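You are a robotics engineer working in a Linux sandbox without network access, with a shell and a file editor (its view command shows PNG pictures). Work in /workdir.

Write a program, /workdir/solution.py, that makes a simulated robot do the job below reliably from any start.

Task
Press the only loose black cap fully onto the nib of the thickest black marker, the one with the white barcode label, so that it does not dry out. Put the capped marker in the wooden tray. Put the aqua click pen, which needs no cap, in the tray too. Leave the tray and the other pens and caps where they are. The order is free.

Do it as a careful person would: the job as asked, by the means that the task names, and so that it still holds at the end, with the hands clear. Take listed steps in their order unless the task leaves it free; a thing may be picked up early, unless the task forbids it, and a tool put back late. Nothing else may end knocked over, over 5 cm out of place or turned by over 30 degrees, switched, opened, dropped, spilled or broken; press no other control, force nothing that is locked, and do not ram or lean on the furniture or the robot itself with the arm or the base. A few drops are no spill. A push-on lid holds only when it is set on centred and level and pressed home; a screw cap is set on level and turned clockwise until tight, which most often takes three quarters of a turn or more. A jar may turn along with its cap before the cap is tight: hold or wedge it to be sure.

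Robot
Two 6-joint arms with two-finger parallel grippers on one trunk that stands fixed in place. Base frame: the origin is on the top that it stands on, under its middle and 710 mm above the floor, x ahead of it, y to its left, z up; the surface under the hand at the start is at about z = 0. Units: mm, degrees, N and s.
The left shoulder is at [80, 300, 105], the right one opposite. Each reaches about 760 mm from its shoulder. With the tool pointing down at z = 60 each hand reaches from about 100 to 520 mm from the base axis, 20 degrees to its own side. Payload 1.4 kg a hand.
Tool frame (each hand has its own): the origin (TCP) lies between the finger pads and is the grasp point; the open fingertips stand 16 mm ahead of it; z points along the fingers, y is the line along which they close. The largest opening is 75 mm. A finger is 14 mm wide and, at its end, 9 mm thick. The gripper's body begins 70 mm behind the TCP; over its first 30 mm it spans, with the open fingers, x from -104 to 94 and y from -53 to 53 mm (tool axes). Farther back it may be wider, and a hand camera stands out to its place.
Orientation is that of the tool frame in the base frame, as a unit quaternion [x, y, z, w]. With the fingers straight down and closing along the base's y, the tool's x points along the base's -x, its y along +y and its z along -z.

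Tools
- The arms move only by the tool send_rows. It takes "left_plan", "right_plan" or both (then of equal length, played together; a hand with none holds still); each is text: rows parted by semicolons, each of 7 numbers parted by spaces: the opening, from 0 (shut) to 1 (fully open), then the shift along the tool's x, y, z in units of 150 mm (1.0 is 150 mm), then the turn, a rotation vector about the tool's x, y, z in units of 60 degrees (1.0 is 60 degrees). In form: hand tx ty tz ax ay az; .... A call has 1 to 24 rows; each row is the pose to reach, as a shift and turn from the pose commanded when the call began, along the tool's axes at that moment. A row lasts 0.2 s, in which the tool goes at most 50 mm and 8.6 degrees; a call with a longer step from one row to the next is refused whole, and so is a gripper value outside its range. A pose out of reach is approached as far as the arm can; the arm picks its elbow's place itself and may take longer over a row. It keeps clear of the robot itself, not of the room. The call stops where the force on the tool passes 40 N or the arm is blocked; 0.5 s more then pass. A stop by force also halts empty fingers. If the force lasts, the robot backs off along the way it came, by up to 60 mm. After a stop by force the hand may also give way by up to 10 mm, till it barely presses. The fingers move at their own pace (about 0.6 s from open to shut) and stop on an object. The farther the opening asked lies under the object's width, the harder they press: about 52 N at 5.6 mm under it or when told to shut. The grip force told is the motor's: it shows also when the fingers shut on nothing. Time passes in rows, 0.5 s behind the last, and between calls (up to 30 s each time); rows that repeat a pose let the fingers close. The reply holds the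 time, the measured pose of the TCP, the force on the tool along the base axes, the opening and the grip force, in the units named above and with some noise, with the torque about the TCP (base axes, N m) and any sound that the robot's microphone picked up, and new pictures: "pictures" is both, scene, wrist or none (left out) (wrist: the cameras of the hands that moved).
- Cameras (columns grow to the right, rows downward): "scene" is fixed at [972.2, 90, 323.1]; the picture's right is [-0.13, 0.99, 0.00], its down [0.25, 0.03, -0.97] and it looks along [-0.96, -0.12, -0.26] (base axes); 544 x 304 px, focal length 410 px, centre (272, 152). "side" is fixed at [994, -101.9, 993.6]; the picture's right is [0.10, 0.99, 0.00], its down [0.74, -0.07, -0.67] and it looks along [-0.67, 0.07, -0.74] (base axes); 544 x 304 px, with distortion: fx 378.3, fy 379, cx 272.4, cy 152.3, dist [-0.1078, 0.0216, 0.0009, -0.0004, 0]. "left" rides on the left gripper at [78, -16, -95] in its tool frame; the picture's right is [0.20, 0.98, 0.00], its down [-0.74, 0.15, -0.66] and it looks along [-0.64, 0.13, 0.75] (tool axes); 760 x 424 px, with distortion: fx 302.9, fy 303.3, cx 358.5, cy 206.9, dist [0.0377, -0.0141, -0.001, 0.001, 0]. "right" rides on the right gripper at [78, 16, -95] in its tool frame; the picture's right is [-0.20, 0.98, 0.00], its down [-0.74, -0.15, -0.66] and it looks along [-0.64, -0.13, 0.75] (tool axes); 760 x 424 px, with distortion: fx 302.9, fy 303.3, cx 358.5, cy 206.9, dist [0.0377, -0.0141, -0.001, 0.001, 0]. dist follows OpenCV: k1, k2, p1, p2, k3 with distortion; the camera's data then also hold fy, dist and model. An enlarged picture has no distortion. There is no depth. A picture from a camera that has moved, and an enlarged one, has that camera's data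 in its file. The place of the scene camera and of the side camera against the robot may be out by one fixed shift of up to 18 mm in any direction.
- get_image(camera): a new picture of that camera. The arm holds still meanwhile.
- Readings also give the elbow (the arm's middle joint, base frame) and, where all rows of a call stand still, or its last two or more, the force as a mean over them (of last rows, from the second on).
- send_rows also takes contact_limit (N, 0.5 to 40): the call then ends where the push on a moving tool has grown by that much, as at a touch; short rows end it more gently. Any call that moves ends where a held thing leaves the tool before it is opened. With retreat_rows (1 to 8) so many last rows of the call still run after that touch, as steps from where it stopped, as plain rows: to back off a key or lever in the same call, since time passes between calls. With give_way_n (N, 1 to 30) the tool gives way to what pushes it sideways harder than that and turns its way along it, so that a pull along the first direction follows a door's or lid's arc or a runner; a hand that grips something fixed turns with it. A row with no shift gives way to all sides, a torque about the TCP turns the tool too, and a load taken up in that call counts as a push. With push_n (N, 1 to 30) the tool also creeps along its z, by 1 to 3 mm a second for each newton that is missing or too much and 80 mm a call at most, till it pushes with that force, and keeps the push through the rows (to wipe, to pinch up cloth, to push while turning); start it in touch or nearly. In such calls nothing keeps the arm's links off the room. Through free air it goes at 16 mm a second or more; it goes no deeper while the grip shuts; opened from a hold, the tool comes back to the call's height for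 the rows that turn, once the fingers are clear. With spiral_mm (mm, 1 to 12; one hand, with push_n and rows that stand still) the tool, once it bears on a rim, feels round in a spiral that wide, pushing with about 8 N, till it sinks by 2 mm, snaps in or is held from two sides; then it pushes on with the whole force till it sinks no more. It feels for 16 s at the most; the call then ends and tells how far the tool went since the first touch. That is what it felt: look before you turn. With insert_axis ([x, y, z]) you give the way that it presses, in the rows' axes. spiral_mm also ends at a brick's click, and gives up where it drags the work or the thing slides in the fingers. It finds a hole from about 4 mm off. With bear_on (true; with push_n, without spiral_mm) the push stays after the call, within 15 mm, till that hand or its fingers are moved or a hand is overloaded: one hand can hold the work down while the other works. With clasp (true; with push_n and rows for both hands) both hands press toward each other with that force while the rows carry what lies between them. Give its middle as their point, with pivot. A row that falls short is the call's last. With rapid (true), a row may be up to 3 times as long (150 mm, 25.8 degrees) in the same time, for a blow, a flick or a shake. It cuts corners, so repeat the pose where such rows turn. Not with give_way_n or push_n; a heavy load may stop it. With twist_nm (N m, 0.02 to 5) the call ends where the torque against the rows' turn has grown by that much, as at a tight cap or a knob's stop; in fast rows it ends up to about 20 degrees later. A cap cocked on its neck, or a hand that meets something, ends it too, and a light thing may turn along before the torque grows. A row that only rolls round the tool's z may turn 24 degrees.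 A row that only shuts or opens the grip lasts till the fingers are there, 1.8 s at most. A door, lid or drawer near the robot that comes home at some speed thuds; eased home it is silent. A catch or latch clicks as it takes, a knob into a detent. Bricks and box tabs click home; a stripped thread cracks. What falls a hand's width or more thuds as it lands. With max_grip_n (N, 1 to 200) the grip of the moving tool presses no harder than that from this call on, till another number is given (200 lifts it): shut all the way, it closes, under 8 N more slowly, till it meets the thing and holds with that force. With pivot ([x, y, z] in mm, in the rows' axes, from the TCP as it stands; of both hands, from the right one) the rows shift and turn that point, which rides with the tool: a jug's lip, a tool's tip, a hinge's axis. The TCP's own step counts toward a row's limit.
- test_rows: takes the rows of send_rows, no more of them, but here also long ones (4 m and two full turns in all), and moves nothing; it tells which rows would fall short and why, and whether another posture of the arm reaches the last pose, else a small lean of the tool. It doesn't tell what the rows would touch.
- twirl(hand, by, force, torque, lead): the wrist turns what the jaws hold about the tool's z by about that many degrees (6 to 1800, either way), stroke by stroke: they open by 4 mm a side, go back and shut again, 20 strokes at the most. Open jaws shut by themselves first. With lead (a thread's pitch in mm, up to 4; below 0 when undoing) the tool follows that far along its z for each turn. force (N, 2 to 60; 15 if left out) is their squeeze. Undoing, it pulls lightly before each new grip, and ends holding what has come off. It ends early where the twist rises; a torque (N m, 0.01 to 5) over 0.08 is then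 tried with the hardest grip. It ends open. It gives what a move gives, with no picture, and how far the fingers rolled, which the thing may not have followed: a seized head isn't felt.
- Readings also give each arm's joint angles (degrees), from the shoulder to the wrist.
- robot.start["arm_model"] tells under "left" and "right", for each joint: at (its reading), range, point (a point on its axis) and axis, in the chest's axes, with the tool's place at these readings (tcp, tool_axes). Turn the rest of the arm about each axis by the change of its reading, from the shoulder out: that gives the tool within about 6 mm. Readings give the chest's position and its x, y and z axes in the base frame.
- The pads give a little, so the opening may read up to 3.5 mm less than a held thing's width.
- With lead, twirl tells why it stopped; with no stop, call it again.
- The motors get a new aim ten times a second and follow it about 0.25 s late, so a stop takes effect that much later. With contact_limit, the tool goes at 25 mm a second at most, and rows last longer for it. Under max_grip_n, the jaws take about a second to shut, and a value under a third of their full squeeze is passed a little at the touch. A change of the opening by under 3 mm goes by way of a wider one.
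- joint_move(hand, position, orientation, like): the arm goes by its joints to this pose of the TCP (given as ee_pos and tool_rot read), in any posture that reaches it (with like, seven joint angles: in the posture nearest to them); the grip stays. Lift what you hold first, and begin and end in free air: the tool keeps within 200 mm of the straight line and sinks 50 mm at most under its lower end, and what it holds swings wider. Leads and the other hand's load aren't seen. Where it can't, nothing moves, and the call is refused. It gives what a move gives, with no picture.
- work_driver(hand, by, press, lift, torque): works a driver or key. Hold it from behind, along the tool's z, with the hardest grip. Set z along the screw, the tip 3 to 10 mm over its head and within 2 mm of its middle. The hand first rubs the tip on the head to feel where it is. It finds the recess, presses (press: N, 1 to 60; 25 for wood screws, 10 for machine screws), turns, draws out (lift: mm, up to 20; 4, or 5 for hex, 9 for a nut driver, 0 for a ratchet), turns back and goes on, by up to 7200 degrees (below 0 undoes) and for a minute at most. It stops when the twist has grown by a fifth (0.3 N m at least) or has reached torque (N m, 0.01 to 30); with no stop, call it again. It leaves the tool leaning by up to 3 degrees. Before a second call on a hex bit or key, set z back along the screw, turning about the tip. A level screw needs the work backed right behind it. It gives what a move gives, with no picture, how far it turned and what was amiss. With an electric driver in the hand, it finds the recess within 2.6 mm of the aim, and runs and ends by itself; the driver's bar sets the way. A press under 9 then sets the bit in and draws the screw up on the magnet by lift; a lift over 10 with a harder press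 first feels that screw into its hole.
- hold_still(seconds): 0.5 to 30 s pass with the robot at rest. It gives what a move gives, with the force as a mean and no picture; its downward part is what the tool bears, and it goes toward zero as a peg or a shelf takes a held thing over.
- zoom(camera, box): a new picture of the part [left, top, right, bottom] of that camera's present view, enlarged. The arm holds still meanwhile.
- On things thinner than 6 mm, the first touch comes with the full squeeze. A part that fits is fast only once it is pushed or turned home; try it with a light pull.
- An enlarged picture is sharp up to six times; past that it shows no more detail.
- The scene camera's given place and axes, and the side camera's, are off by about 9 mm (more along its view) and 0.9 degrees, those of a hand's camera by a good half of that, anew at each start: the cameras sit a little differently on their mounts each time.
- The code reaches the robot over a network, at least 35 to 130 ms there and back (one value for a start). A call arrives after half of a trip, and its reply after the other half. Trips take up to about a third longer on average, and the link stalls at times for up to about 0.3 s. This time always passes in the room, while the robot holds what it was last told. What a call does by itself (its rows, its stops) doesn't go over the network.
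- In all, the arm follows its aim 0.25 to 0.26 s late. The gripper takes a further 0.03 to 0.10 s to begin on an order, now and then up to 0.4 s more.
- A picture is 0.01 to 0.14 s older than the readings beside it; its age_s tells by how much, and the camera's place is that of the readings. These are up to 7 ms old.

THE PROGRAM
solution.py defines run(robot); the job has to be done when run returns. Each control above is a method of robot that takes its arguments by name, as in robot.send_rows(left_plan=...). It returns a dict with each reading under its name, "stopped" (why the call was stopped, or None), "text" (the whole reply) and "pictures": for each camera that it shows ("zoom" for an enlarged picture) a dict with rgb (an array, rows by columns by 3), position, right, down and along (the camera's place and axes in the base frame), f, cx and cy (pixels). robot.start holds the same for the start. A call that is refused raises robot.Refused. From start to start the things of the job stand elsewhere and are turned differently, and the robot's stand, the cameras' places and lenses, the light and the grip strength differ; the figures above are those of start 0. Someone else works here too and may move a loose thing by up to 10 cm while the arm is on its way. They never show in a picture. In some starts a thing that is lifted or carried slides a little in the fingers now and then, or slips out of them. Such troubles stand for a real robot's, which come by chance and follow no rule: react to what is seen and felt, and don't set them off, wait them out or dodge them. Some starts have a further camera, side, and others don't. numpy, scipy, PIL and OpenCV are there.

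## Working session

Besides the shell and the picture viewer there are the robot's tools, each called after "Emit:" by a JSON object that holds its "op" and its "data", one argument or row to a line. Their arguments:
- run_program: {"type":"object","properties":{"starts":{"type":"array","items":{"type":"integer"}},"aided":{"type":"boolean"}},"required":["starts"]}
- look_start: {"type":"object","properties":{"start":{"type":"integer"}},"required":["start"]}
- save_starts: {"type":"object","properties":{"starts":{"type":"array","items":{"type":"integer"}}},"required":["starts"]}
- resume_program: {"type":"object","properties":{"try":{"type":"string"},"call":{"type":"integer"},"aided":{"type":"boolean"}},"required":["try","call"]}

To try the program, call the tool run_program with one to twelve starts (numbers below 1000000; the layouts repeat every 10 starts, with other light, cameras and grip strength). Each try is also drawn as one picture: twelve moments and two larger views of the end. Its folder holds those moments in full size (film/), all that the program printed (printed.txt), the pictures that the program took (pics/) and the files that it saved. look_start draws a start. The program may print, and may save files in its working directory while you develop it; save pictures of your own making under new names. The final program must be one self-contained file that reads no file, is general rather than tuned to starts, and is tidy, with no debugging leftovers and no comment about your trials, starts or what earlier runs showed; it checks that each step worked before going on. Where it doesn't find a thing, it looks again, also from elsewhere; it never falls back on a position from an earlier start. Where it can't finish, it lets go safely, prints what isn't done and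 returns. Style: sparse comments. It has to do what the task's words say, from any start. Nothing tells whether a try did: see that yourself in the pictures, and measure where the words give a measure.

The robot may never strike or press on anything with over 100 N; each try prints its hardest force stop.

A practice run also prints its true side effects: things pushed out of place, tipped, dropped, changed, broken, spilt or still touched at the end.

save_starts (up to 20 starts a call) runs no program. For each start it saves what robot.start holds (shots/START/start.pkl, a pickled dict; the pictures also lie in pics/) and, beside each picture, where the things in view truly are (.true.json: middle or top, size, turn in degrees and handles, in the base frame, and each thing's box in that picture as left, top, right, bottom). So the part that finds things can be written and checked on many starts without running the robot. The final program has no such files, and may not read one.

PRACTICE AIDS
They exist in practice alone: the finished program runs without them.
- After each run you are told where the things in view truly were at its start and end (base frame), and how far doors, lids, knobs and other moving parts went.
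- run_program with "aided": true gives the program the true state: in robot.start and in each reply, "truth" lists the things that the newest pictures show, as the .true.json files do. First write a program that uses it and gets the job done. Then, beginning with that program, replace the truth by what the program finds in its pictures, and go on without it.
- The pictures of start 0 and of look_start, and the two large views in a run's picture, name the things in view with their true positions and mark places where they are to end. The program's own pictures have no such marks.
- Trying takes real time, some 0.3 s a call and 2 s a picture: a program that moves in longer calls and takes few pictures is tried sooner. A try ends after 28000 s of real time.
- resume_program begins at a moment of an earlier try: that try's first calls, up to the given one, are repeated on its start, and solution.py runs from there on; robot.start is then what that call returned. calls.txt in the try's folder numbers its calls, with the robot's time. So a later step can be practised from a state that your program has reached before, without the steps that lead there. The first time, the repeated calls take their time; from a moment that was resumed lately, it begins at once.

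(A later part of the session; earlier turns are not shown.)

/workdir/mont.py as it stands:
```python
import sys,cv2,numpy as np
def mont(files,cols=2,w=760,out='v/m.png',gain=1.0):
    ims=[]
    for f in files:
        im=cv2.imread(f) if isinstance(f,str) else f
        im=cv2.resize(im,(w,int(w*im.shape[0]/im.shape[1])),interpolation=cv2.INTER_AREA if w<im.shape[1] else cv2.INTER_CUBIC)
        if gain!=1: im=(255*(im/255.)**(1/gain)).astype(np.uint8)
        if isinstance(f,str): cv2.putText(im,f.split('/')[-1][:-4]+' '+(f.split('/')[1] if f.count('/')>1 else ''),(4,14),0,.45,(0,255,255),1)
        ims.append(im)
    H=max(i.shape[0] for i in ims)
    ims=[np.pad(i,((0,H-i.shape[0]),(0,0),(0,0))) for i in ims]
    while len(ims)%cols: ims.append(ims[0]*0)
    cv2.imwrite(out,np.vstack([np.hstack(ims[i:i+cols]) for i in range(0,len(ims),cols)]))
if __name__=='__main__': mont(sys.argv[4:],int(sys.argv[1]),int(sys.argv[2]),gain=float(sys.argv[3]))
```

```bash
cd /workdir; cat src/p2.py
```

```text
# ---------------------------------------------------------------- things

@dataclass
class Axis:
    """Where a long thing lies: its station 0 and the direction in which stations grow."""
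    origin: np.ndarray
    direction: np.ndarray

    def at(self, station):
        return self.origin + np.multiply.outer(station, self.direction)

    def to_base(self, p, R):
        return Axis(p + R @ self.origin, R @ self.direction)

    def to_tool(self, p, R):
        return Axis(R.T @ (self.origin - p), R.T @ self.direction)

    def levelled(self, station):
        return Axis.through(self.at(station), level(self.direction), station)

    def flipped(self, length):
        return Axis(self.at(length), -self.direction)

    def moved(self, shift):
        return Axis(self.origin + shift, self.direction)

    @staticmethod
    def through(point, direction, station):
        return Axis(point - station * direction, direction)


class Thing:
    """A turned body: (station, radius) profile, the station to grip, and where it is black or has a clip."""

    def __init__(self, name, profile, grip, black=(), clip=(0, 0)):
        self.name, self.grip, self.black, self.clip = name, grip, black, clip
        self.profile = np.array(profile, float)
        self.length, self.radius = self.profile.max(0)


CAP = Thing('cap', [(0, 7.3), (32, 6.9), (32, 6.2), (37, 6.2), (38, 5.4)], 21, [(0, 38)], clip=(2.6, 29.5))
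MARKER = Thing('marker', [(0, .9), (11.3, 3.55), (11.3, 4.5), (18.4, 5.3), (18.4, 6.36), (29.3, 6.36), (29.3, 8),
                          (121, 8), (122, 7.2)], 66, [(0, 32), (110, 122)])
CAPPED = Thing('capped marker', [(0, 5.4), (1, 6.2), (6, 6.2), (6, 6.9), (38, 7.3), (38, 8), (129.7, 8), (130.7, 7.2)],
               66, [(0, 40), (119, 131)], clip=(8.5, 35.4))
PEN = Thing('aqua pen', [(0, 5), (105, 5)], 52.5)
TRAY = Thing('tray', [(0, 12), (200, 12)], 100)
TRAY_WIDTH, TRAY_WALL = 110.0, 5.0
NECK, SHOULDER = 18.4, 29.3
# One finger's corners in the tool frame, y counted outwards from its pad.
FINGER = np.array([(6.5, 0, 15.5), (6.5, 2, 15.5), (0, 0, 15.5), (0, 2, 15.5), (-5.5, 0, 11), (-23, 0, -12), (5, 8, -14),
                   (-75, 0, -66), (5, 25, -50), (5, 25, -68), (5, 0, -68)])


def circle(centre, normal, radius, count):
    _, u, v = triad(normal, np.eye(3)[np.argmin(np.abs(normal))]).T
    t = np.linspace(0, 2 * np.pi, count, endpoint=False)
    return centre + radius * (np.outer(np.cos(t), u) + np.outer(np.sin(t), v))


def finger_corners(p, R, gap, side):
    return p + ((FINGER + [0, gap / 2, 0]) * [1, side, 1]) @ R.T


# ---------------------------------------------------------------- pictures

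class View:
    """A picture with its camera; valid marks the pixels that the robot does not hide."""

    def __init__(self, picture, position, white=1.0):
        self.rgb = np.asarray(picture['rgb'], np.float32) / np.float32(white)
        self.grey = self.rgb.mean(2)
        self.valid = np.ones(self.grey.shape, np.uint8)
        self.position = position
        self.axes = np.array([picture['right'], picture['down'], picture['along']], float)
        self.f = np.array([picture['f'], picture.get('fy', picture['f'])], float)
        self.c = np.array([picture['cx'], picture['cy']], float)
        self.dist = np.array(picture.get('dist', np.zeros(5)), float)

    def project(self, X):
        c = (np.asarray(X, float) - self.position) @ self.axes.T
        x, y = np.moveaxis(c[..., :2] / np.maximum(c[..., 2:], 1.0), -1, 0)
        k1, k2, p1, p2, k3 = self.dist
        r2 = np.minimum(x * x + y * y, 2.5)
        gain = 1 + r2 * (k1 + r2 * (k2 + r2 * k3))
        near = r2 < 2.5
        return np.stack([x * gain + near * (2 * p1 * x * y + p2 * (r2 + 2 * x * x)),
                         y * gain + near * (2 * p2 * x * y + p1 * (r2 + 2 * y * y))], -1) * self.f + self.c

    def ray(self, uv):
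        K = np.array([[self.f[0], 0, self.c[0]], [0, self.f[1], self.c[1]], [0, 0, 1]])
        xy = cv2.undistortPoints(np.array(uv, float).reshape(1, 1, 2), K, self.dist)[0, 0]
        return unit(np.r_[xy, 1] @ self.axes)

    def scale(self, point):
        """Pixels to a millimetre there."""
        return self.f[0] / max((point - self.position) @ self.axes[2], 30)

    def sees(self, uv, margin=2):
        h, w = self.grey.shape
        u, v = np.moveaxis(np.round(uv).astype(int), -1, 0)
        inside = (u >= margin) & (u < w - margin) & (v >= margin) & (v < h - margin)
        return inside & (self.valid[np.clip(v, 0, h - 1), np.clip(u, 0, w - 1)] > 0)

    def hide(self, points, grow=0.0):
        hull = cv2.convexHull(np.clip(self.project(points), -9999, 9999).astype(np.int32))
        cv2.fillConvexPoly(self.valid, hull, 0)
        if grow:
            cv2.polylines(self.valid, [hull], True, 0, int(2 * grow * self.scale(points[0])) + 1)

    def hide_spheres(self, spheres):
        for *centre, radius in spheres:
            if (centre - self.position) @ self.axes[2] > .6 * radius:
                self.hide(circle(centre, centre - self.position, radius + 6, 12))

    def plan(self, image, centre, half, z, step):
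        """The image laid onto a level plane: grid points, values, and where they are seen well."""
        k = np.arange(-half, half + step, step)
        grid = np.stack(np.meshgrid(centre[0] + k, centre[1] + k, [z], indexing='ij'), -1)[:, :, 0]
        uv = self.project(grid)
        steep = np.linalg.norm(grid[..., :2] - self.position[:2], axis=-1) < 1.7 * (self.position[2] - z)
        image = cv2.GaussianBlur(image, (0, 0), max(.35 * step * self.scale(at_height(centre, z)), .3))
        values = cv2.remap(image, uv.astype(np.float32), None, cv2.INTER_LINEAR, borderMode=cv2.BORDER_REPLICATE)
        return grid, values, self.sees(uv) & steep

    def brightness(self):
        return np.percentile(self.rgb[::3, ::3].max(2)[self.valid[::3, ::3] > 0], 65)

    def smooth(self):
        return cv2.GaussianBlur(self.rgb, (0, 0), 1.0) + 5

    def wood(self):
        r, g, b = cv2.split(self.smooth())
        return ((r > 1.33 * b) & (g > 1.12 * b) & (r > 1.05 * g) & (r < 1.6 * g) & (r > .2 * self.brightness())).astype(np.float32)

    def aqua(self):
        r, g, b = cv2.split(self.smooth())
        return ((g > 1.2 * r) & (b > 1.2 * r) & (b < 1.2 * g) & (g > .4 * self.brightness())).astype(np.float32)

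    def clutter(self):
        """Whatever is not bare table; glare and soft shadows do not count."""
        rgb, bright = self.smooth(), self.brightness()
        value = np.minimum(rgb.max(2), bright)
        dent = cv2.morphologyEx(value, cv2.MORPH_BLACKHAT, np.ones((9, 9), np.uint8))
        return ((dent > .16 * bright) | (value < .35 * bright) | (rgb.max(2) > 1.3 * rgb.min(2))).astype(np.float32)


def slopes(grey, sigma):
    """Gradient of log brightness, scaled so that a sharp step reads its full height."""
    log = cv2.GaussianBlur(np.log(grey + 15), (0, 0), sigma)
    return [cv2.Sobel(log, cv2.CV_32F, *order) * np.float32(np.hypot(sigma, .8) * 2.5 / 8) for order in ((1, 0), (0, 1))]


def best_shift(gradient, uv, normals, reach, stride=1):
    """The pixel shift that lays an outline best onto dark-to-light steps, and its score."""
    gx, gy = (np.pad(g, reach + 1) for g in gradient)
    k = np.arange(-reach, reach + 1, stride)
    du, dv = (m.ravel() for m in np.meshgrid(k, k))
    u, v = np.round(uv).astype(int).T[..., None] + reach + 1
    score = np.clip(gx[v + dv, u + du] * normals[:, :1] + gy[v + dv, u + du] * normals[:, 1:], -.3, .7).mean(0)
    i = np.argmax(score)
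    return np.array([du[i], dv[i]]), score[i]


def mount_error(view, p, R, gap):
    """Shift of a hand's camera, in the tool frame, that puts the fingertips where they show."""
    log = cv2.GaussianBlur(np.log(view.grey + 15), (0, 0), .8)
    k = np.arange(-34, 34.1, .5)
    shifts = np.stack(np.meshgrid(k, k), -1).reshape(-1, 2)
    tips, seen = [], []
    for side in (1, -1):
        tip, root = (p + R @ [x, side * (gap / 2 + y), z] for x, y, z in ((6, 1, 15.5), (0, 3, 0)))
        apex = view.project(tip)
        inward = unit(view.project(root) - apex)

        def patch(points):
            uv = apex + shifts[:, None] + np.array(points) @ [inward, [inward[1], -inward[0]]]
            return map_coordinates(log, [uv[..., 1], uv[..., 0]], order=1, mode='nearest').mean(1)

        around = [patch([(t, flank * (5 + .5 * t)) for t in (3, 8, 14)]) for flank in (1, -1)]
        inside = [patch([(2, 0)]), patch([(t, 0) for t in (6, 10, 16, 24)]), patch([(t, 0) for t in (34, 44, 54)])]
        above = patch([(-2, -1.5), (-2, 0), (-2, 1.5)])
        score = np.min(around + [above], 0) - np.max(inside, 0)
        best = np.argmax(score + .5 * (above - inside[0]))
        if score[best] < .2:
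            return None
        tips.append(tip)
        seen.append(apex + shifts[best])
    found = least_squares(lambda t: (view.project(np.array(tips) - R @ t) - seen).ravel(), np.zeros(3))
    return found.x if norm(found.fun) < 6 and norm(found.x) < 20 else None


# ---------------------------------------------------------------- finding black things

def outline(view, thing, axis, step=1.0):
    """Silhouette of a turned body: points, their stations, pixels and outward normals."""
    a, to_camera = axis.direction, view.position - axis.origin
    _, u, n = triad(a, to_camera).T
    X, T, S = [], [], []
    for (s0, r0), (s1, r1) in zip(thing.profile[:-1], thing.profile[1:]):
        if s1 - s0 < 2:
            continue
        s, slope = np.arange(s0 + .5 * step, s1 - .3, step), (r1 - r0) / (s1 - s0)
        r = r0 + slope * (s - s0)
        cos = np.clip((r + slope * (to_camera @ a - s)) / (to_camera @ u), -1, 1)
        for side in (1, -1):
            m = np.outer(cos, u) + side * np.outer(np.sqrt(1 - cos ** 2), n)
            X.append(axis.at(s) + r[:, None] * m)
            T.append(a + slope * m)
            S.append(s)
    spokes = circle(0, a, 1, 32 if step >= 1 else 64)
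    rings = [axis.at(s) + r * spokes for s, r in thing.profile]
    for (s, r), ring in zip(thing.profile, rings):
        every = 1 if r > 4 else 4
        X.append(ring[::every])
        T.append(np.cross(a, spokes)[::every])
        S.append(np.full(len(X[-1]), s))
    X, T, S = np.vstack(X), np.vstack(T), np.concatenate(S)
    uv = view.project(X)
    d = view.project(X + .05 * T) - uv
    N = np.stack([d[:, 1], -d[:, 0]], 1) / (np.linalg.norm(d, axis=1, keepdims=True) + 1e-12)
    N *= np.sign(np.sum(N * (uv - view.project(axis.at(S))), 1))[:, None]
    probe = uv + N * .35 * view.scale(axis.at(thing.length / 2))
    flat = [view.project(ring).astype(np.float32) for ring in rings]
    keep = view.sees(uv, 3)
    for pair in zip(flat, flat[1:]):
        hull = cv2.convexHull(np.vstack(pair), clockwise=False)[:, 0]
        edge, rel = np.roll(hull, -1, 0) - hull, probe[:, None] - hull
        keep &= (edge[:, 0] * rel[..., 1] - edge[:, 1] * rel[..., 0] < 0).any(1)
    return X[keep], S[keep], uv[keep], N[keep]


def find_edges(view, uv, N, reach):
    """Offset along N of the best dark-to-light step, and its contrast."""
    t = np.arange(-np.ceil(reach) - 3, np.ceil(reach) + 3.1, .5)
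    line, along = uv[:, None] + t[:, None] * N[:, None], np.stack([N[:, 1], -N[:, 0]], 1)[:, None]
    grey = sum(map_coordinates(view.grey, np.moveaxis(line + k * along, -1, 0)[::-1], order=1, mode='nearest')
               for k in (-1, 0, 1)) / 3
    slope, t = grey[:, 6:-2] - grey[:, 2:-6], t[4:-4]
    peak = (slope >= np.roll(slope, 1, 1)) & (slope >= np.roll(slope, -1, 1))
    peak[:, [0, -1]] = False
    contrast = peak * np.log((grey[:, 8:] + 15) / (grey[:, :-8] + 15))
    i, k = np.arange(len(uv)), np.clip(np.argmax(contrast * np.exp(-.5 * (t / reach) ** 2), 1), 1, len(t) - 2)
    before, top, after = slope[i, k - 1], slope[i, k], slope[i, k + 1]
    return t[k] + .25 * np.clip((after - before) / np.maximum(2 * top - before - after, 1e-6), -1, 1), contrast[i, k]


def slide(view, thing, axis, span, reach, turns=(0,), depths=(0,)):
    """Coarse match: shift and turn the silhouette of a span of stations across the line of sight."""
    middle = np.mean(span)
    centre = axis.at(middle)
    sight, px = unit(centre - view.position), view.scale(centre)
    gradient = [g * view.valid for g in slopes(view.grey, max(.5 * px, .8))]
    best = -1, axis
    for depth in depths:
        for degrees in turns:
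            point, direction = centre + depth * sight, turn(sight, degrees) @ axis.direction
            _, S, uv, N = outline(view, thing, Axis.through(point, direction, middle), 1.5)
            use = (S >= span[0]) & (S <= span[1])
            if use.sum() >= 10:
                shift, score = best_shift(gradient, uv[use], N[use], int(reach * px), max(1, int(.6 * px)))
                point = view.position + view.ray(view.project(point) + shift) * norm(point - view.position)
                if score > best[0]:
                    best = score, Axis.through(point, direction, middle)
    return best[1]


def fit(view, thing, axis, span, sigma=(6, 4), reach=2.0, step=1.0):
    """Fit a span of the silhouette (sigma: doubt of the guess, mm and degrees).

    Returns the axis, and for the outline points in view their stations and whether each found its edge.
    """
    middle = np.mean(span)
    centre0, direction0 = centre, direction = axis.at(middle), axis.direction
    px = view.scale(centre)
    prior = 1 / np.r_[np.full(3, sigma[0]), np.full(2, np.radians(sigma[1])), 1, 1] ** 2
    clip = np.zeros(2)
    for window in np.geomspace(max(reach * px, 2.5), 2.0, 7):
        X, S, uv, N = outline(view, thing, Axis.through(centre, direction, middle), step)
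        X, S, uv, N = (v[(S >= span[0]) & (S <= span[1])] for v in (X, S, uv, N))
        if len(X) < 12:
            return axis, np.zeros(1), np.zeros(1, bool)
        # A clip may widen either flank.
        flank = (X - centre) @ np.cross(direction, view.position - centre)
        on_clip = np.stack([flank > 0, flank < 0], 1) * ((S > thing.clip[0]) & (S < thing.clip[1]))[:, None] * px
        offset, contrast = find_edges(view, uv + N * (on_clip @ clip)[:, None], N, window)
        sways = circle(0, direction, 1, 4)[:2]
        moves = list(np.eye(3)) + [np.cross(np.cross(direction, sway), X - centre) for sway in sways]
        J = np.column_stack([np.sum((view.project(X + 1e-3 * m) - uv) * N, 1) * 1e3 for m in moves] + [on_clip])
        back, x = np.r_[centre0 - centre, sways @ direction0, -clip], np.zeros(7)
        for scale in np.geomspace(window, max(window / 6, .4), 5):
            w = np.clip((contrast - .15) / .35, 0, 1) / (1 + ((offset - J @ x) / scale) ** 2) ** 2 / max(scale, .8) ** 2
            x = np.linalg.solve(J.T @ (J * w[:, None]) + np.diag(prior), J.T @ (w * offset) + prior * back)
        centre, direction = centre + x[:3], unit(direction + x[3:5] @ sways)
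        clip = np.clip(clip + x[5:], 0, 2.6)
        prior[5:] = 1
        prior[5 + np.argmin(clip)] = 1e4 if window < 3.5 else 1
    good = (np.abs(offset - J @ x) < max(1.0, .25 * px)) & (contrast > .25)
    return Axis.through(centre, direction, middle), S, good


def black_candidates(view, thing, centre, half, count):
    """Match a top-down template of the thing over a square of the table; best (score, axis) first."""
    step = 1.5
    grid, value, seen = view.plan(view.rgb.max(2), centre, half, thing.radius, step)
    dark = np.where(seen, np.clip((.55 - value / view.brightness()) / .2, 0, 1), .45).astype(np.float32)
    pad, size = int(thing.length / step), len(grid)
    dark = np.pad(dark, pad, constant_values=.45)

    def rails(first, last, spacing, beyond, sides):
        return [(s, side * max(np.interp(s, *thing.profile.T) + beyond, 0))
                for s in np.arange(first, last, spacing) for side in sides]

    (front, *rear), end = thing.black, thing.length
    best, azimuths = np.zeros_like(value), np.zeros_like(value)
    for azimuth in np.arange(0, 360 if rear else 180, 5):
        def mean(points, stretch=0):
            offsets = (np.array(points) - [end / 2 - stretch, 0]) @ [heading(azimuth)[:2], heading(azimuth + 90)[:2]]
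            return sum(dark[i:i + size, j:j + size] for i, j in np.round(offsets / step).astype(int) + pad) / len(points)

        def clear(points, stretch=0):
            return 1 - .7 * mean(points, stretch)

        score = mean(rails(front[0] + 4, front[1] - 2, 4, -2, (-1, 0, 1))) * clear([(-6, t) for t in (-4, 0, 4)])
        score *= clear(rails(0, end, 5, 6, [1])) * clear(rails(0, end, 5, 6, [-1]))
        beyond = [(end + 7, t) for t in (-4, 0, 4)]
        if rear:
            tail = rails(rear[0][0] + 3, end - 2, 3, -2.5, (-1, 0, 1))
            score *= np.max([(.3 + .7 * mean(tail, k)) * clear(beyond, k) for k in (-8, -4, 0, 4, 8)], 0)
            score *= 1 - .2 * mean(rails(front[1] + 6, front[1] + 36, 6, -9, [1]))
        else:
            score *= clear(beyond)
        azimuths[score > best] = azimuth
        best = np.maximum(best, score)
    found = []
    for _ in range(count):
        i = np.unravel_index(np.argmax(best), best.shape)
        found.append((best[i], Axis.through(grid[i], heading(azimuths[i]), end / 2)))
        best[np.linalg.norm(grid - grid[i], axis=-1) < 20] = 0
    return found


def match(view, thing, axis, reach=4.0, depths=(-12, 0, 12)):
    """Fit the whole thing near a guess. Returns the share of its black outline that is borne out, and the axis."""
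    whole = (0, thing.length)
    axis = slide(view, thing, axis, whole, reach, (-6, -3, 0, 3, 6), depths)
    axis, S, good = fit(view, thing, axis, whole, (10, 4))
    shares = [good[(S >= first) & (S <= last)] for first, last in thing.black]
    return sum(map(np.sum, shares)) / max(sum(map(len, shares)), 70), axis


def black_sightings(view, thing, centre, half):
    found = []
    for score, axis in black_candidates(view, thing, centre, half, 4):
        if score > .35:
            quality, fitted = best_match(view, thing, axis)
            found.append((max(quality, .62 * score), fitted if quality > .55 else axis))
    return found


def best_match(view, thing, axis, reach=4.0):
    """As match; the cap, whose ends are much alike, is tried both ways round."""
    guesses = [axis, axis.flipped(thing.length)] if thing is CAP else [axis]
    quality, axis = max((match(view, thing, guess, reach) for guess in guesses), key=lambda m: m[0])
    lying = abs(axis.at(thing.length / 2)[2] - thing.radius) < 26 and abs(axis.direction[2]) < .3
    return quality * lying, axis


# ---------------------------------------------------------------- finding coloured things

def pen_sightings(view, centre, half):
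    grid, aqua, seen = view.plan(view.aqua(), centre, half, PEN.radius, 1.0)
    mask = cv2.morphologyEx(((aqua > .5) & seen).astype(np.uint8), cv2.MORPH_CLOSE, np.ones((5, 5), np.uint8))
    count, labels, stats, _ = cv2.connectedComponentsWithStats(mask)
    found = []
    for k in range(1, count):
        if 100 < stats[k, cv2.CC_STAT_AREA] < 2200:
            points = grid[labels == k]
            middle = points.mean(0)
            direction = np.linalg.svd(points - middle, full_matrices=False)[2][0]
            along, width = (points - middle) @ direction, 3.5 * np.std((points - middle) @ np.cross(UP, direction))
            if 3.5 < width < 20 and 2.5 * width < np.ptp(along) < 135:
                middle = middle + direction * (along.max() + along.min()) / 2
                found.append((min(.45 + np.ptp(along) / 170, 1), Axis.through(middle, level(direction), PEN.grip)))
    return found


def tray_sightings(view, centre, half):
    step = 4.0
    wood = view.wood()
    grid, share, seen = view.plan(wood, centre, half + 130, TRAY.radius, step)
    signal = ((2 * share - 1) * seen).astype(np.float32)
    k = np.arange(-36, 37) * step
    offsets = np.stack(np.meshgrid(k, k, [0], indexing='ij'), -1)[:, :, 0]
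    best = 0, None
    for azimuth in range(0, 180, 4):
        outside = np.maximum(np.abs(offsets @ heading(azimuth)) - TRAY.length / 2,
                             np.abs(offsets @ heading(azimuth + 90)) - TRAY_WIDTH / 2) - 4
        kernel = (outside < 0) * 1.0 - 1.0 * ((outside > 3) & (outside < 26))
        score = cv2.filter2D(signal, -1, kernel / np.abs(kernel).sum(), borderType=cv2.BORDER_CONSTANT)
        score -= 2e-4 * np.linalg.norm(grid - at_height(centre, TRAY.radius), axis=-1)
        i = np.unravel_index(np.argmax(score), score.shape)
        if score[i] > best[0] and cv2.filter2D(share * seen, -1, (outside < 0) / (outside < 0).sum())[i] > .15:
            best = score[i], Axis.through(grid[i], heading(azimuth), TRAY.grip)
    return [fit_tray(view, wood, best[1])] if best[0] > .2 else []


def fit_tray(view, wood, axis):
    """Fit the tray's box to the rim of the wood-coloured region. Returns the share of that rim on it, and the axis."""
    box = np.array([(x, y, z) for x in (-1, 1) for y in (-1, 1) for z in (-1, 1)]) * [TRAY.length / 2, TRAY_WIDTH / 2, TRAY.radius]
    frame = np.column_stack([axis.direction, np.cross(UP, axis.direction), UP])

    def placed(x):
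        return axis.at(TRAY.grip) + x[:3], Rot.from_rotvec(x[3:], degrees=True).as_matrix() @ frame

    def beyond(x, uv):
        """Distance of pixels outside the box's silhouette."""
        middle, R = placed(x)
        corners = view.project(middle + box @ R.T)
        on_hull = cv2.convexHull(corners.astype(np.float32), returnPoints=False)[:, 0]
        hull = corners[on_hull]
        edge = np.roll(hull, -1, 0) - hull
        normals = np.c_[edge[:, 1], -edge[:, 0]] / (np.linalg.norm(edge, axis=1, keepdims=True) + 1e-9)
        normals *= np.sign(np.sum(normals * (hull - hull.mean(0)), 1))[:, None]
        return np.sum((uv[:, None] - hull) * normals, 2).max(1) / view.scale(middle)

    mask = cv2.morphologyEx((wood * view.valid).astype(np.uint8), cv2.MORPH_OPEN, np.ones((5, 5), np.uint8))
    contours = [c[:, 0] for c in cv2.findContours(mask, cv2.RETR_EXTERNAL, cv2.CHAIN_APPROX_NONE)[0] if len(c) > 60]
    rim = np.vstack(contours + [np.zeros((1, 2))])[::4]
    clear = np.all([view.sees(rim + step) for step in ((5, 0), (-5, 0), (0, 5), (0, -5))], 0)
    x = np.zeros(6)
    rim = rim[clear & (np.abs(beyond(x, rim)) < 30)]
    if len(rim) < 30:
        return 0.0, axis
    doubt = np.array([30, 30, 8, 3, 3, 10])
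    for scale in (8, 4, 2, 1.5):
        weights = 1 / (1 + (beyond(x, rim) / scale) ** 2) / np.sqrt(len(rim) / 40)
        x = least_squares(lambda y: np.r_[beyond(y, rim) * weights, y / doubt], x, x_scale=doubt).x
    middle, R = placed(x)
    probes = np.array([(a, b, 1) for a in np.linspace(-1, 1, 7) for b in (-1, 0, 1)]) * box[-1]
    in_view = view.sees(view.project(middle + probes @ R.T)).mean()
    return np.mean(np.abs(beyond(x, rim)) < 3) * min(.5 + in_view, 1), Axis.through(middle, R[:, 0], TRAY.grip)


def sightings(view, thing, centre, half):
    """What may be the thing within a square of the table: (quality, axis), best first."""
    if thing is TRAY:
        found = tray_sightings(view, centre, half)
    elif thing is PEN:
        found = pen_sightings(view, centre, half)
    else:
        found = black_sightings(view, thing, centre, half)
    places = [(quality, axis, axis.at(thing.grip)) for quality, axis in found]
    return sorted(((quality, axis) for quality, axis, (x, y, _) in places if 40 < x < 680 and abs(y) < 500),
                  key=lambda sighting: -sighting[0])
```

```bash
cd /workdir; cat src/p3.py; cat off.py; wc runs/011_start5/trace.txt
```

```text
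class Eyes:
    """The hand cameras, calibrated on the fingertips, and a map of where the table is bare."""

    MAP_CENTRE, MAP_HALF, MAP_STEP = (320, 0), 240, 4

    def __init__(self, rig):
        self.rig = rig
        self.lens, self.white, self.mounts = {}, {}, {hand: [] for hand in HANDS}
        self.bare = np.zeros([2 * self.MAP_HALF // self.MAP_STEP + 1] * 2, np.uint8)

    def look(self, hand, axis=None, span=None, margin=10, show_held=False):
        """A picture from a hand; with axis, enlarged on that span of its stations."""
        rig = self.rig
        p, R = rig.pose(hand)
        picture = rig.picture(hand, None if axis is None else self.box(hand, axis.to_tool(p, R), span, margin))
        if hand not in self.lens:
            self.lens[hand] = lens = View(picture, R.T @ (picture['position'] - p))
            lens.axes = lens.axes @ R
            colour = np.median((lens.rgb[:140] + 1) / (lens.grey[:140, :, None] + 1), (0, 1))
            self.white[hand] = colour / colour.mean()
        lens, mounts = self.lens[hand], self.mounts[hand]
        view = View(picture, p + R @ lens.position, self.white[hand])
        if axis is None and rig.gap(hand) > 70 and len(mounts) < 5:
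            error = mount_error(view, p, R, rig.gap(hand))
            if error is not None:
                mounts.append(lens.position + error)
                lens.position = np.median(mounts, 0)
                view.position = p + R @ lens.position
        for side in (1, -1):
            view.hide(finger_corners(p, R, rig.gap(hand), side), 1.5)
        view.hide(p + np.array([(x, y, z) for x, z in ((5, -55), (-90, -50), (5, -80)) for y in (-70, 70)]) @ R.T)
        if not show_held:
            view.hide_spheres(np.vstack([rig.spheres(OTHER[hand]), rig.arms[hand].fixtures()]))
            for holder in HANDS:
                if rig.held[holder]:
                    ends = rig.held_axis(holder).at(np.array([-8, rig.held[holder][0].length + 8]))
                    view.hide(np.vstack([circle(end, ends[1] - ends[0], 12, 8) for end in ends]))
        if axis is None and p[2] > 90:
            _, clutter, seen = view.plan(view.clutter(), self.MAP_CENTRE, self.MAP_HALF, 4, self.MAP_STEP)
            self.bare[seen] = clutter[seen] < .08
        return view

    def box(self, hand, axis, span, margin):
        lens = self.lens[hand]
        size = np.array(lens.grey.shape[::-1]) - 1
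        uv = lens.project((axis.at(np.array(span))[:, None] + margin * np.vstack([np.eye(3), -np.eye(3)])).reshape(-1, 3))
        low, high = np.clip(uv.min(0), 0, size), np.clip(uv.max(0), 0, size)
        half = size / 2 * max(((high - low) / size).max(), .2)
        middle = np.clip((low + high) / 2, half, size - half)
        return np.r_[middle - half, middle + half]

    def cells(self, points):
        cells = np.round((points[..., :2] - self.MAP_CENTRE + self.MAP_HALF) / self.MAP_STEP).astype(int)
        return np.clip(cells, 0, len(self.bare) - 1)

    def mark(self, thing, axis, bare):
        ends = self.cells(axis.at(np.array([0, thing.length])))[:, ::-1]
        cv2.line(self.bare, *map(tuple, ends.tolist()), int(bare), 11 if bare else 4)

    def roomiest(self, footprints, near):
        """Table points, ordered by how much bare table lies around a footprint (offsets) put there."""
        room = cv2.distanceTransform(np.pad(self.bare, 1), cv2.DIST_L2, 5)[1:-1, 1:-1] * self.MAP_STEP
        spots = np.array([(x, y, 0) for x in range(170, 451, 15) for y in range(-180, 181, 15)], float)
        ranked = []
        for k, footprint in enumerate(footprints):
            around = room[tuple(np.moveaxis(self.cells(spots[:, None] + footprint), -1, 0))]
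            score = np.minimum(around, 55).min(1) + .1 * around.mean(1) - .03 * np.linalg.norm(spots - near, axis=1)
            ranked += [(value, k, spot) for value, spot in zip(score, spots)]
        return [(k, spot) for _, k, spot in sorted(ranked, key=lambda entry: -entry[0])]


# ---------------------------------------------------------------- pressing the cap on

def pose_for(hold, axis, station, roll=0.0):
    """Tool pose that brings a held axis onto the given one."""
    R = aligned(hold.direction, axis.direction, roll)
    return axis.at(station) - R @ hold.at(station), R


class Coupling:
    """Brings the nib (left hand) into the cap (right hand), watched by the right camera."""

    STIFFNESS = np.array([280, 280, 270, 12.5, 12.5, 12]) * 1e3  # N mm per radian

    def __init__(self, rig, eyes):
        self.rig, self.eyes = rig, eyes
        # The marker as the right camera sees it, which takes in both arms' reading errors.
        self.nib = rig.held['left'][1]
        self.aims = None

    def cap(self):
        return self.rig.held_axis('right')

    def marker(self):
        return self.nib.to_base(*self.rig.pose('left'))

    def depth(self):
        marker = self.marker()
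        return (self.cap().origin - marker.origin) @ marker.direction

    def offset(self):
        marker, cap = self.marker(), self.cap()
        return norm(np.cross(marker.at(max(self.depth(), 8)) - cap.origin, cap.direction))

    def see_cap(self, view, reach):
        span = (0, 20)
        axis = slide(view, CAP, self.cap(), span, reach, (-8, 0, 8))
        axis, _, good = fit(view, CAP, axis, span, (3, 6), 1.5, .5)
        if good.mean() < .55:
            return False
        self.rig.held['right'] = CAP, axis.to_tool(*self.rig.pose('right'))
        return True

    def see_nib(self, view, reach):
        span = (0, 40)
        axis = slide(view, MARKER, self.marker(), span, reach, (-10, -5, 0, 5, 10), np.linspace(-reach, reach, 5))
        axis, S, good = fit(view, MARKER, axis, span, (reach, 6), 2.0, .5)
        if good[S < 32].sum() < 55 or good[S < 32].mean() < .6:
            return False
        self.nib = axis.to_tool(*self.rig.pose('left'))
        return True

    def left_pose(self, line, depth, R):
        """Left tool pose, turned as little as may be from R, with the marker so deep along line."""
        R = Rot.align_vectors([line.direction], [R @ self.nib.direction])[0].as_matrix() @ R
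        return line.origin - R @ self.nib.at(depth), R

    def line_up(self):
        """Servo the nib to just before the middle of the mouth."""
        rig = self.rig
        for step in range(9):
            cap = self.cap()
            view = self.eyes.look('right', cap, (-45, 14), 55 if step == 0 else 14, show_held=True)
            if step and not self.see_cap(view, 3) or not self.see_nib(view, 30 if step == 0 else 7):
                raise Setback('cap and nib are not seen well')
            cap = self.cap()
            if step > 1 and self.offset() < (.8 if step < 5 else 2) and angle(self.marker().direction, -cap.direction) < 3:
                return
            line = Axis(cap.origin, -cap.direction)
            rig.glide('left', *self.left_pose(line, -12 if step == 0 else -3, rig.pose('left')[1]), step=8)
        raise Setback('the nib could not be lined up')

    def drive(self, steps):
        """Play (depth, force, sway, tilt) steps. The aims lead each joint by what that force bends it."""
        rig = self.rig
        if self.aims is None:
            self.rest = {hand: (*rig.pose(hand), rig.joints(hand)) for hand in HANDS}
            self.aims = {hand: rig.pose(hand) for hand in HANDS}
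            self.line = Axis(self.cap().origin, -self.cap().direction)
        across = triad(self.line.direction, self.rest['right'][1][:, 1])[:, 1:]
        paths = {hand: [] for hand in HANDS}
        for depth, force, sway, tilt in steps:
            tilted = Rot.from_rotvec(across @ tilt, degrees=True).apply(self.line.direction)
            poses = {'left': self.left_pose(Axis(self.line.origin + across @ sway, tilted), depth, self.rest['left'][1]),
                     'right': self.rest['right'][:2]}
            for hand, arm in rig.arms.items():
                q = arm.solve(*poses[hand], self.rest[hand][2])[0]
                points, axes = arm.forward(q)[2:]
                torques = np.cross(axes, self.line.origin - points) @ self.line.direction * -SIDE[hand] * force
                paths[hand].append(arm.forward(q + np.degrees(torques / self.STIFFNESS))[:2])
        origins, self.aims = self.aims, None
        rig.play(paths, origins)
        self.aims = {hand: path[-1] for hand, path in paths.items()}

    def push(self, depths, forces):
        self.drive([(depth, force, (0, 0), (0, 0)) for depth, force in np.broadcast(depths, forces)])

    def seat(self):
        """Enter the cap; tilted and circling under a light push, the neck's step slips past the rim."""
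        load = 2.0
        self.push(np.linspace(0, NECK + 3, 8), 0)
        self.push(NECK + 3, [load / 2, load])
        for attempt, radius in enumerate((5, 7, 9, 7, 10, 12, 9, 12)):
            if not 10 < self.depth() < SHOULDER + 9 or self.offset() > 9:
                raise Setback('the nib missed the cap')
            if self.depth() > NECK + 6.5:
                return
            tilt = 4 * heading(90 * (attempt // 3))[:2]
            swells = [min(1, phase / 90, (540 - phase) / 90) for phase in range(30, 541, 30)]
            self.drive([(NECK + 3, load, radius * swell * heading(30 * k)[:2], tilt * swell) for k, swell in enumerate(swells)])
            self.push(np.linspace(NECK + 6, SHOULDER + 2, 4), load)
        raise Setback('the cap does not slide over the neck')

    def press(self):
        """Press harder until the cap snaps home, ease off and try it with a light pull."""
        heard = len(self.rig.sounds)

        def sounded(word):
            return any(word in sound for sound in self.rig.sounds[heard:])

        for force in range(4, 23, 2):
            self.push(SHOULDER + 2, [force - 1, force])
            if sounded('snap') or self.offset() > 12:
                break
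        self.push(SHOULDER, np.r_[np.arange(force - 1.5, 0, -1.5), 0])
        home = self.depth()
        self.push(SHOULDER, [-1, -2, -3, -3])
        fast = self.depth() > home - 5 and not sounded('pop')
        self.push(self.depth(), [-2, -1, 0])
        if not fast:
            raise Setback('the cap does not hold')

    def part(self):
        """Draw the nib back out after a failure."""
        rig = self.rig
        if rig.held['left'] and self.depth() > -20:
            rig.glide('left', rig.pose('left')[0] + self.marker().direction * (self.depth() + 25), step=6)
import sys,pickle,glob,time,re
ns={}
exec(''.join(open('src/'+f).read() for f in sorted(__import__('os').listdir('src')) if f.endswith('.py')),globals())
from mont import mont
np.set_printoptions(precision=1,suppress=True,linewidth=200)
def load(run):
    L,model=pickle.load(open(glob.glob('runs/'+run+'*')[0]+'/log.pkl','rb'))
    for e in L: e['pic']={**e['cam'],'rgb':cv2.imdecode(e['jpg'],1)}
    return L,model
def rig_of(e,model):
    class R: start={**e['state'],'arm_model':model}
    return Rig(R)
def bgr(v,g=.8): return (255*np.clip(v.rgb[...,::-1]/255,0,1)**g).astype(np.uint8).copy()
def shade(im,v): im[v.valid==0]=im[v.valid==0]//2+np.uint8([60,0,0]); return im
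def line(im,v,ax,L,col=(0,255,0)):
    a,b=np.round(v.project(ax.at(np.array([0,L])))).astype(int); cv2.line(im,tuple(a),tuple(b),col,1); cv2.circle(im,tuple(a),3,col,1)
def views(run):
    L,model=load(run); out=[]; sh={}; wh={}
    def base(e,err,white=1.0):
        h=e['hand']; rig=rig_of(e,model); p,R=rig.pose(h)
        v=View(e['pic'],p+R@(np.array([78,-16*SIDE[h],-95])+err),white); return v,rig,p,R
    for h in HANDS:
        E=[]
        for e in L:
            if e['hand']==h and e['box'] is None and e['state'][h+'_finger_gap']>70:
                v,rig,p,R=base(e,0); E.append(mount_error(v,p,R,rig.gap(h)))
                if h not in wh: c=np.median(v.rgb[:140].reshape(-1,3),0); wh[h]=c/c.mean()
                if len(E)>5: break
        sh[h]=np.median([x for x in E if x is not None],0)
    for e in L:
        h=e['hand']; v,rig,p,R=base(e,sh[h],wh[h])
        for sd in(1,-1): v.hide(finger_corners(p,R,rig.gap(h),sd),2)
        v.hide(p+np.array([(x,y,z) for x,z in((5,-55),(-90,-50),(5,-80)) for y in(-70,70)])@R.T)
        v.hide_spheres(np.vstack([rig.spheres(OTHER[h]),rig.arms[h].fixtures()]))
        v.e=e; v.rig=rig; v.hand=h; out.append(v)
    return out
  329  3323 18677 runs/011_start5/trace.txt
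```

```bash
cd /workdir; cut -c1-130 runs/011_start5/trace.txt | sed -n 1,190p
```

```text
    0 c0   p0   > survey 
    7 c7   p1    sightings cap [[0.53 Ax([408 264   7] az150 el0)]]
    7 c7   p1    sightings marker [[0.3770337 Ax([398 259   8] az115 el0)]]
    7 c7   p1    sightings aqua pen [[0.88 Ax([470   5   5] az108 el0)]]
    7 c7   p1    sightings tray []
   13 c10  p2    sightings cap [[0.61 Ax([186 149 -13] az-89 el2)]]
   13 c10  p2    sightings marker [[0.92 Ax([178 109   3] az88 el0)]]
   13 c10  p2    sightings aqua pen []
   13 c10  p2    sightings tray []
   20 c13  p3    sightings cap [[0.78 Ax([182 -62   2] az1 el-0)]]
   20 c13  p3    sightings aqua pen []
   20 c13  p3    sightings tray []
   29 c18  p4    sightings cap [[0.66 Ax([ 404 -310   -2] az-158 el-3)]]
   29 c18  p4    sightings aqua pen [[0.64 Ax([490  -3   5] az118 el0)]]
   29 c18  p4    sightings tray [[1.00 Ax([ 405 -306    3] az110 el1)]]
   33 c20  p5    sightings cap [[0.61 Ax([ 294 -231   22] az121 el9)]]
   33 c20  p5    sightings aqua pen []
   37 c23  p6    sightings cap [[1.00 Ax([213 -56   9] az-179 el1)]]
   37 c23  p6    sightings aqua pen []
   42 c25  p6   > put_cap_on 0
   42 c25  p6    > find cap ..
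   49 c29  p7      sightings cap [[0.87 Ax([215 -58   5] az-178 el-1)]]
   49 c30  p8      match [0.91 Ax([215 -58   6] az-178 el0)]
   49 c30  p8      match [0.49 Ax([177 -60   3] az4 el1)]
   49 c30  p8     examine cap Ax([215 -58   6] az-178 el0)
   49 c30  p8    find  -> Ax([215 -58   6] az-178 el0)
   49 c30  p8    > pick cap right [-1.  -0.  -0.3] 0
   52 c33  p9      match [0.94 Ax([216 -58   7] az-178 el-1)]
   52 c33  p9     look_down Ax([216 -58   6] az-178 el0)
   54 c35  p10     match [0.91 Ax([217 -58   7] az-178 el-2)]
   54 c35  p10    look_down Ax([217 -58   6] az-178 el0)
   57 c37  p10    touch_down 0.5 z=15.5 F=[-0.9, 0.2, 1.0]
   58 c38  p10    grip right 0 gap 15.5 f 55
   59 c39  p10   pick  -> True
   59 c39  p10   > find marker ..
   64 c42  p11     sightings marker [[0.43221885 Ax([175 108   8] az85 el0)]]
   64 c43  p12     match [0.92 Ax([176 107   7] az88 el-1)]
   64 c43  p12    examine marker Ax([176 107   6] az88 el0)
   64 c43  p12   find  -> Ax([176 107   6] az88 el0)
   64 c43  p12   > pick marker left [ 1.   0.  -0.2] 0
   68 c46  p13     match [0.50 Ax([179  93  -4] az88 el-6)]
   68 c46  p13    look_down None
   72 c47  p13   pick  -> False
   72 c47  p13   > find marker ..
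   74 c50  p14     sightings marker [[0.42599517 Ax([174 113   8] az85 el0)]]
   74 c51  p15     match [0.92 Ax([177 108   7] az88 el-0)]
   74 c51  p15    examine marker Ax([177 108   6] az88 el0)
   74 c51  p15   find  -> Ax([177 108   6] az88 el0)
   74 c51  p15   > pick marker left [ 1.   0.  -0.2] 0
   78 c54  p16     match [0.47 Ax([178  93  -4] az88 el-5)]
   78 c54  p16    look_down None
   82 c55  p16   pick  -> False
   82 c55  p16   > find marker ..
   84 c58  p17     sightings marker [[0.44575188 Ax([175 110   8] az85 el0)]]
   84 c59  p18     match [0.92 Ax([176 108   7] az88 el-1)]
   84 c59  p18    examine marker Ax([176 108   6] az88 el0)
   84 c59  p18   find  -> Ax([176 108   6] az88 el0)
   84 c59  p18   > pick marker left [ 1.   0.  -0.2] 0
   88 c62  p19     match [0.91 Ax([179 109   8] az88 el-0)]
   88 c62  p19    look_down Ax([179 109   8] az88 el0)
   91 c64  p20     match [0.89 Ax([179 109   7] az88 el-0)]
   91 c64  p20    look_down Ax([179 109   7] az88 el0)
   96 c66  p20    touch_down 2.0 z=17.5 F=[0.7, -0.4, 2.1]
   96 c67  p20    grip left 0 gap 14.7 f 55
   98 c68  p20   pick  -> True
   98 c68  p20   capping_line 0 -> Ax([215 -90  67] az160 el0)
  105 c71  p21   see_cap True Ax([22 -1 12] az180 el-15)
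  111 c75  p22   see_nib True depth -5.9 off [  3.1  38.  -11.3] ang 1.4
  114 c77  p23   see_cap True Ax([24  0  7] az-180 el-15)
  114 c77  p23   see_nib True depth -10.0 off [-1.9  0.7  7.1] ang 4.0
  116 c79  p24   see_cap True Ax([24  0  7] az-180 el-15)
  116 c79  p24   see_nib True depth -1.8 off [ 0.2 -1.  -0.7] ang 0.7
  118 c81  p25   see_cap True Ax([24  0  7] az-180 el-15)
  118 c81  p25   see_nib True depth -2.6 off [-0.1 -1.1  0.4] ang 0.4
  119 c83  p26   see_cap True Ax([24  0  7] az-180 el-15)
  119 c83  p26   see_nib True depth -2.8 off [-0.2 -0.2  0.6] ang 0.3
  122 c85  p27   drive to 21 F0.0: depth 16.1 off [-0.2  0.8  0.8] ang 1.3 Fm 3.7 -0.5 gaps 14.7 15.5
  123 c87  p28   drive to 21 F2.0: depth 22.9 off [-0.7  0.9  2.6] ang 0.7 Fm 3.4 -2.8 gaps 14.7 15.5
  127 c89  p29   drive to 21 F2.0: depth 29.6 off [-0.9 -1.3  3.5] ang 2.5 Fm 0.5 -1.2 gaps 14.7 15.5
  129 c91  p30   drive to 31 F2.0: depth 32.8 off [-1.  -0.7  3.8] ang 1.3 Fm 5.0 -3.7 gaps 14.7 15.5
  130 c93  p31   drive to 31 F4.0: depth 34.5 off [-1.1  0.1  4. ] ang 1.2 Fm 1.4 -3.4 gaps 14.7 15.5
  131 c95  p32   drive to 31 F6.0: depth 36.2 off [-1.3 -0.1  4.6] ang 1.3 Fm 6.9 -6.9 gaps 14.7 15.5
  132 c97  p33   drive to 31 F8.0: depth 37.4 off [-1.3  0.7  4.7] ang 1.6 Fm 3.5 -6.7 gaps 14.7 15.5
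  132 c98  p33    TEXT ['heard: snap']
  133 c99  p34   drive to 31 F10.0: depth 39.2 off [-1.6  0.7  5.7] ang 1.6 Fm 13.9 -9.9 gaps 14.7 15.5
  135 c101 p35   drive to 29 F0.0: depth 31.5 off [-1.2 -1.2  4.2] ang 0.8 Fm 4.2 -0.5 gaps 14.7 15.5
  137 c103 p36   drive to 29 F-3.0: depth 28.0 off [-0.9 -1.9  3.5] ang 0.5 Fm -4.9 1.0 gaps 14.7 15.5
  138 c105 p37   drive to 28 F0.0: depth 29.5 off [-1.  -0.9  3.9] ang 0.9 Fm -0.2 2.7 gaps 14.7 15.5
  139 c106 p37   grip right 42 gap 42.2 f 0
  144 c109 p37  > stow capped marker
  144 c109 p37   > find tray
  146 c112 p38     sightings tray [[1.00 Ax([ 405 -306    5] az111 el2)]]
  146 c112 p38    examine tray Ax([ 405 -306    8] az111 el0)
  146 c112 p38   find  -> Ax([ 405 -306    8] az111 el0)
  146 c112 p38   > lay_aside left ..
  155 c116 p38    touch_down 2.8 z=19.1 F=[-1.0, 1.8, 1.2]
  156 c117 p38    grip left 28 gap 27.9 f 0
  158 c118 p38   > find capped marker ..
  164 c122 p39     sightings capped marker [[0.92 Ax([ 209 -101    9] az103 el-1)]]
  164 c123 p40     match [0.85 Ax([ 209 -101   12] az103 el-2)]
  164 c123 p40    examine capped marker Ax([ 209 -101   10] az103 el0)
  164 c123 p40   find  -> Ax([ 209 -101   10] az103 el0)
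  164 c123 p40   > pick capped marker right [-1. -0.  0.] 0
  168 c126 p41     match [0.79 Ax([ 212 -103   10] az103 el-0)]
  168 c126 p41    look_down Ax([ 212 -103    9] az103 el0)
  170 c128 p42     match [0.64 Ax([ 212 -100    3] az103 el2)]
  170 c128 p42    look_down Ax([ 212 -100    5] az103 el0)
  175 c130 p42    touch_down 3.5 z=16.7 F=[0.1, -1.9, 0.5]
  176 c131 p42    grip right 0 gap 15.1 f 55
  177 c132 p42   pick  -> True
  180 c135 p43   sightings tray [[0.93 Ax([ 400 -301    6] az110 el1)]]
  182 c137 p44   sightings tray [[0.83 Ax([ 397 -293    5] az111 el1)]]
  188 c141 p44   touch_down 4.7 z=20.4 F=[-4.0, -1.8, 0.0]
  189 c142 p44   grip right 28 gap 28.1 f 0
  190 c143 p44  > check_tray [capped marker]
  190 c143 p44   > find tray
  195 c146 p45     sightings tray [[1.00 Ax([ 405 -305    5] az111 el2)]]
  195 c146 p45    examine tray Ax([ 405 -305    8] az111 el0)
  195 c146 p45   find  -> Ax([ 405 -305    8] az111 el0)
  200 c149 p46   sightings tray [[1.00 Ax([ 402 -307    4] az110 el2)]]
  200 c149 p46   sightings capped marker [[0.99 Ax([ 379 -264    9] az111 el4)]]
  200 c149 p46  check_tray [capped marker]
  200 c149 p46  > stow aqua pen
  200 c149 p46   > find tray
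  205 c152 p47     sightings tray [[1.00 Ax([ 405 -304    5] az111 el2)]]
  205 c152 p47    examine tray Ax([ 405 -304    8] az111 el0)
  205 c152 p47   find  -> Ax([ 405 -304    8] az111 el0)
  205 c152 p47   > find aqua pen ..
  209 c155 p48     sightings aqua pen [[0.74 Ax([442 133   5] az-75 el0)]]
  212 c158 p49     sightings aqua pen [[1.00 Ax([443 114   5] az-73 el0)]]
  212 c158 p49    examine aqua pen Ax([443 114   5] az-73 el0)
  212 c158 p49   find  -> Ax([443 114   5] az-73 el0)
  212 c158 p49   > pick aqua pen left [-0.8 -0.   0.6] 0
  215 c161 p50     sightings aqua pen [[0.62 Ax([490 140   5] az-84 el0)]]
  215 c161 p50    look_down None
  216 c162 p50   pick  -> False
  216 c162 p50   > find aqua pen ..
  218 c165 p51     sightings aqua pen []
  218 c165 p51    examine aqua pen None
  222 c168 p52    sightings aqua pen [[0.83 Ax([497 114   5] az-74 el0)]]
  226 c171 p53     sightings aqua pen [[0.68 Ax([500 132   5] az-75 el0)]]
  230 c175 p54     sightings aqua pen [[0.89 Ax([529  19   5] az105 el0)]]
  230 c175 p54    examine aqua pen Ax([529  19   5] az105 el0)
  230 c175 p54   find  -> Ax([529  19   5] az105 el0)
  230 c175 p54   > pick aqua pen left [ 0.8  0.  -0.6] 0
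  234 c178 p55     sightings aqua pen [[0.73 Ax([532  32   5] az105 el0)]]
  234 c178 p55    look_down Ax([532  32   5] az105 el0)
  234 c180 p56     sightings aqua pen []
  234 c180 p56    look_down None
  236 c181 p56   pick  -> False
  236 c181 p56   > find aqua pen ..
  238 c184 p57     sightings aqua pen []
  238 c184 p57    examine aqua pen None
  242 c187 p58    sightings aqua pen [[0.82 Ax([499 113   5] az-74 el0)]]
  245 c190 p59     sightings aqua pen [[0.70 Ax([500 131   5] az-75 el0)]]
  249 c193 p60     sightings aqua pen [[0.88 Ax([530  19   5] az105 el0)]]
  249 c193 p60    examine aqua pen Ax([530  19   5] az105 el0)
  249 c193 p60   find  -> Ax([530  19   5] az105 el0)
  249 c193 p60   > pick aqua pen left [ 0.8  0.  -0.6] 0
  252 c196 p61     sightings aqua pen [[0.72 Ax([504 133   5] az-75 el0)]]
  252 c196 p61    look_down Ax([531  32   5] az105 el-0)
  254 c198 p62     sightings aqua pen []
  254 c198 p62    look_down None
  255 c199 p62   pick  -> False
  255 c199 p62   > find aqua pen ..
  257 c202 p63     sightings aqua pen [[0.55 Ax([497 140   5] az-74 el0)]]
  262 c206 p64     sightings aqua pen [[0.89 Ax([529  18   5] az105 el0)]]
  262 c206 p64    examine aqua pen Ax([529  18   5] az105 el0)
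  262 c206 p64   find  -> Ax([529  18   5] az105 el0)
  262 c206 p64   > pick aqua pen left [ 0.8  0.  -0.6] 0
  266 c209 p65     sightings aqua pen [[0.70 Ax([530  34   5] az104 el0)]]
  266 c209 p65    look_down None
  267 c210 p65   pick  -> False
  267 c210 p65   > find aqua pen ..
  270 c214 p66     sightings aqua pen [[0.62 Ax([500 135   5] az-75 el0)]]
  274 c217 p67     sightings aqua pen [[0.89 Ax([529  19   5] az105 el0)]]
  274 c217 p67    examine aqua pen Ax([529  19   5] az105 el0)
  274 c217 p67   find  -> Ax([529  19   5] az105 el0)
  274 c217 p67   > pick aqua pen left [ 0.8  0.  -0.6] 0
  277 c220 p68     sightings aqua pen [[0.73 Ax([532  32   5] az105 el0)]]
  277 c220 p68    look_down Ax([532  32   5] az105 el0)
  278 c222 p69     sightings aqua pen []
  278 c222 p69    look_down None
  280 c223 p69   pick  -> False
  280 c223 p69   > find aqua pen ..
  282 c226 p70     sightings aqua pen [[0.57 Ax([500 140   5] az-76 el0)]]
  286 c229 p71     sightings aqua pen [[0.88 Ax([529  19   5] az105 el0)]]
  286 c229 p71    examine aqua pen Ax([529  19   5] az105 el0)
  286 c229 p71   find  -> Ax([529  19   5] az105 el0)
  286 c229 p71   > pick aqua pen left [ 0.8  0.  -0.6] 0
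```

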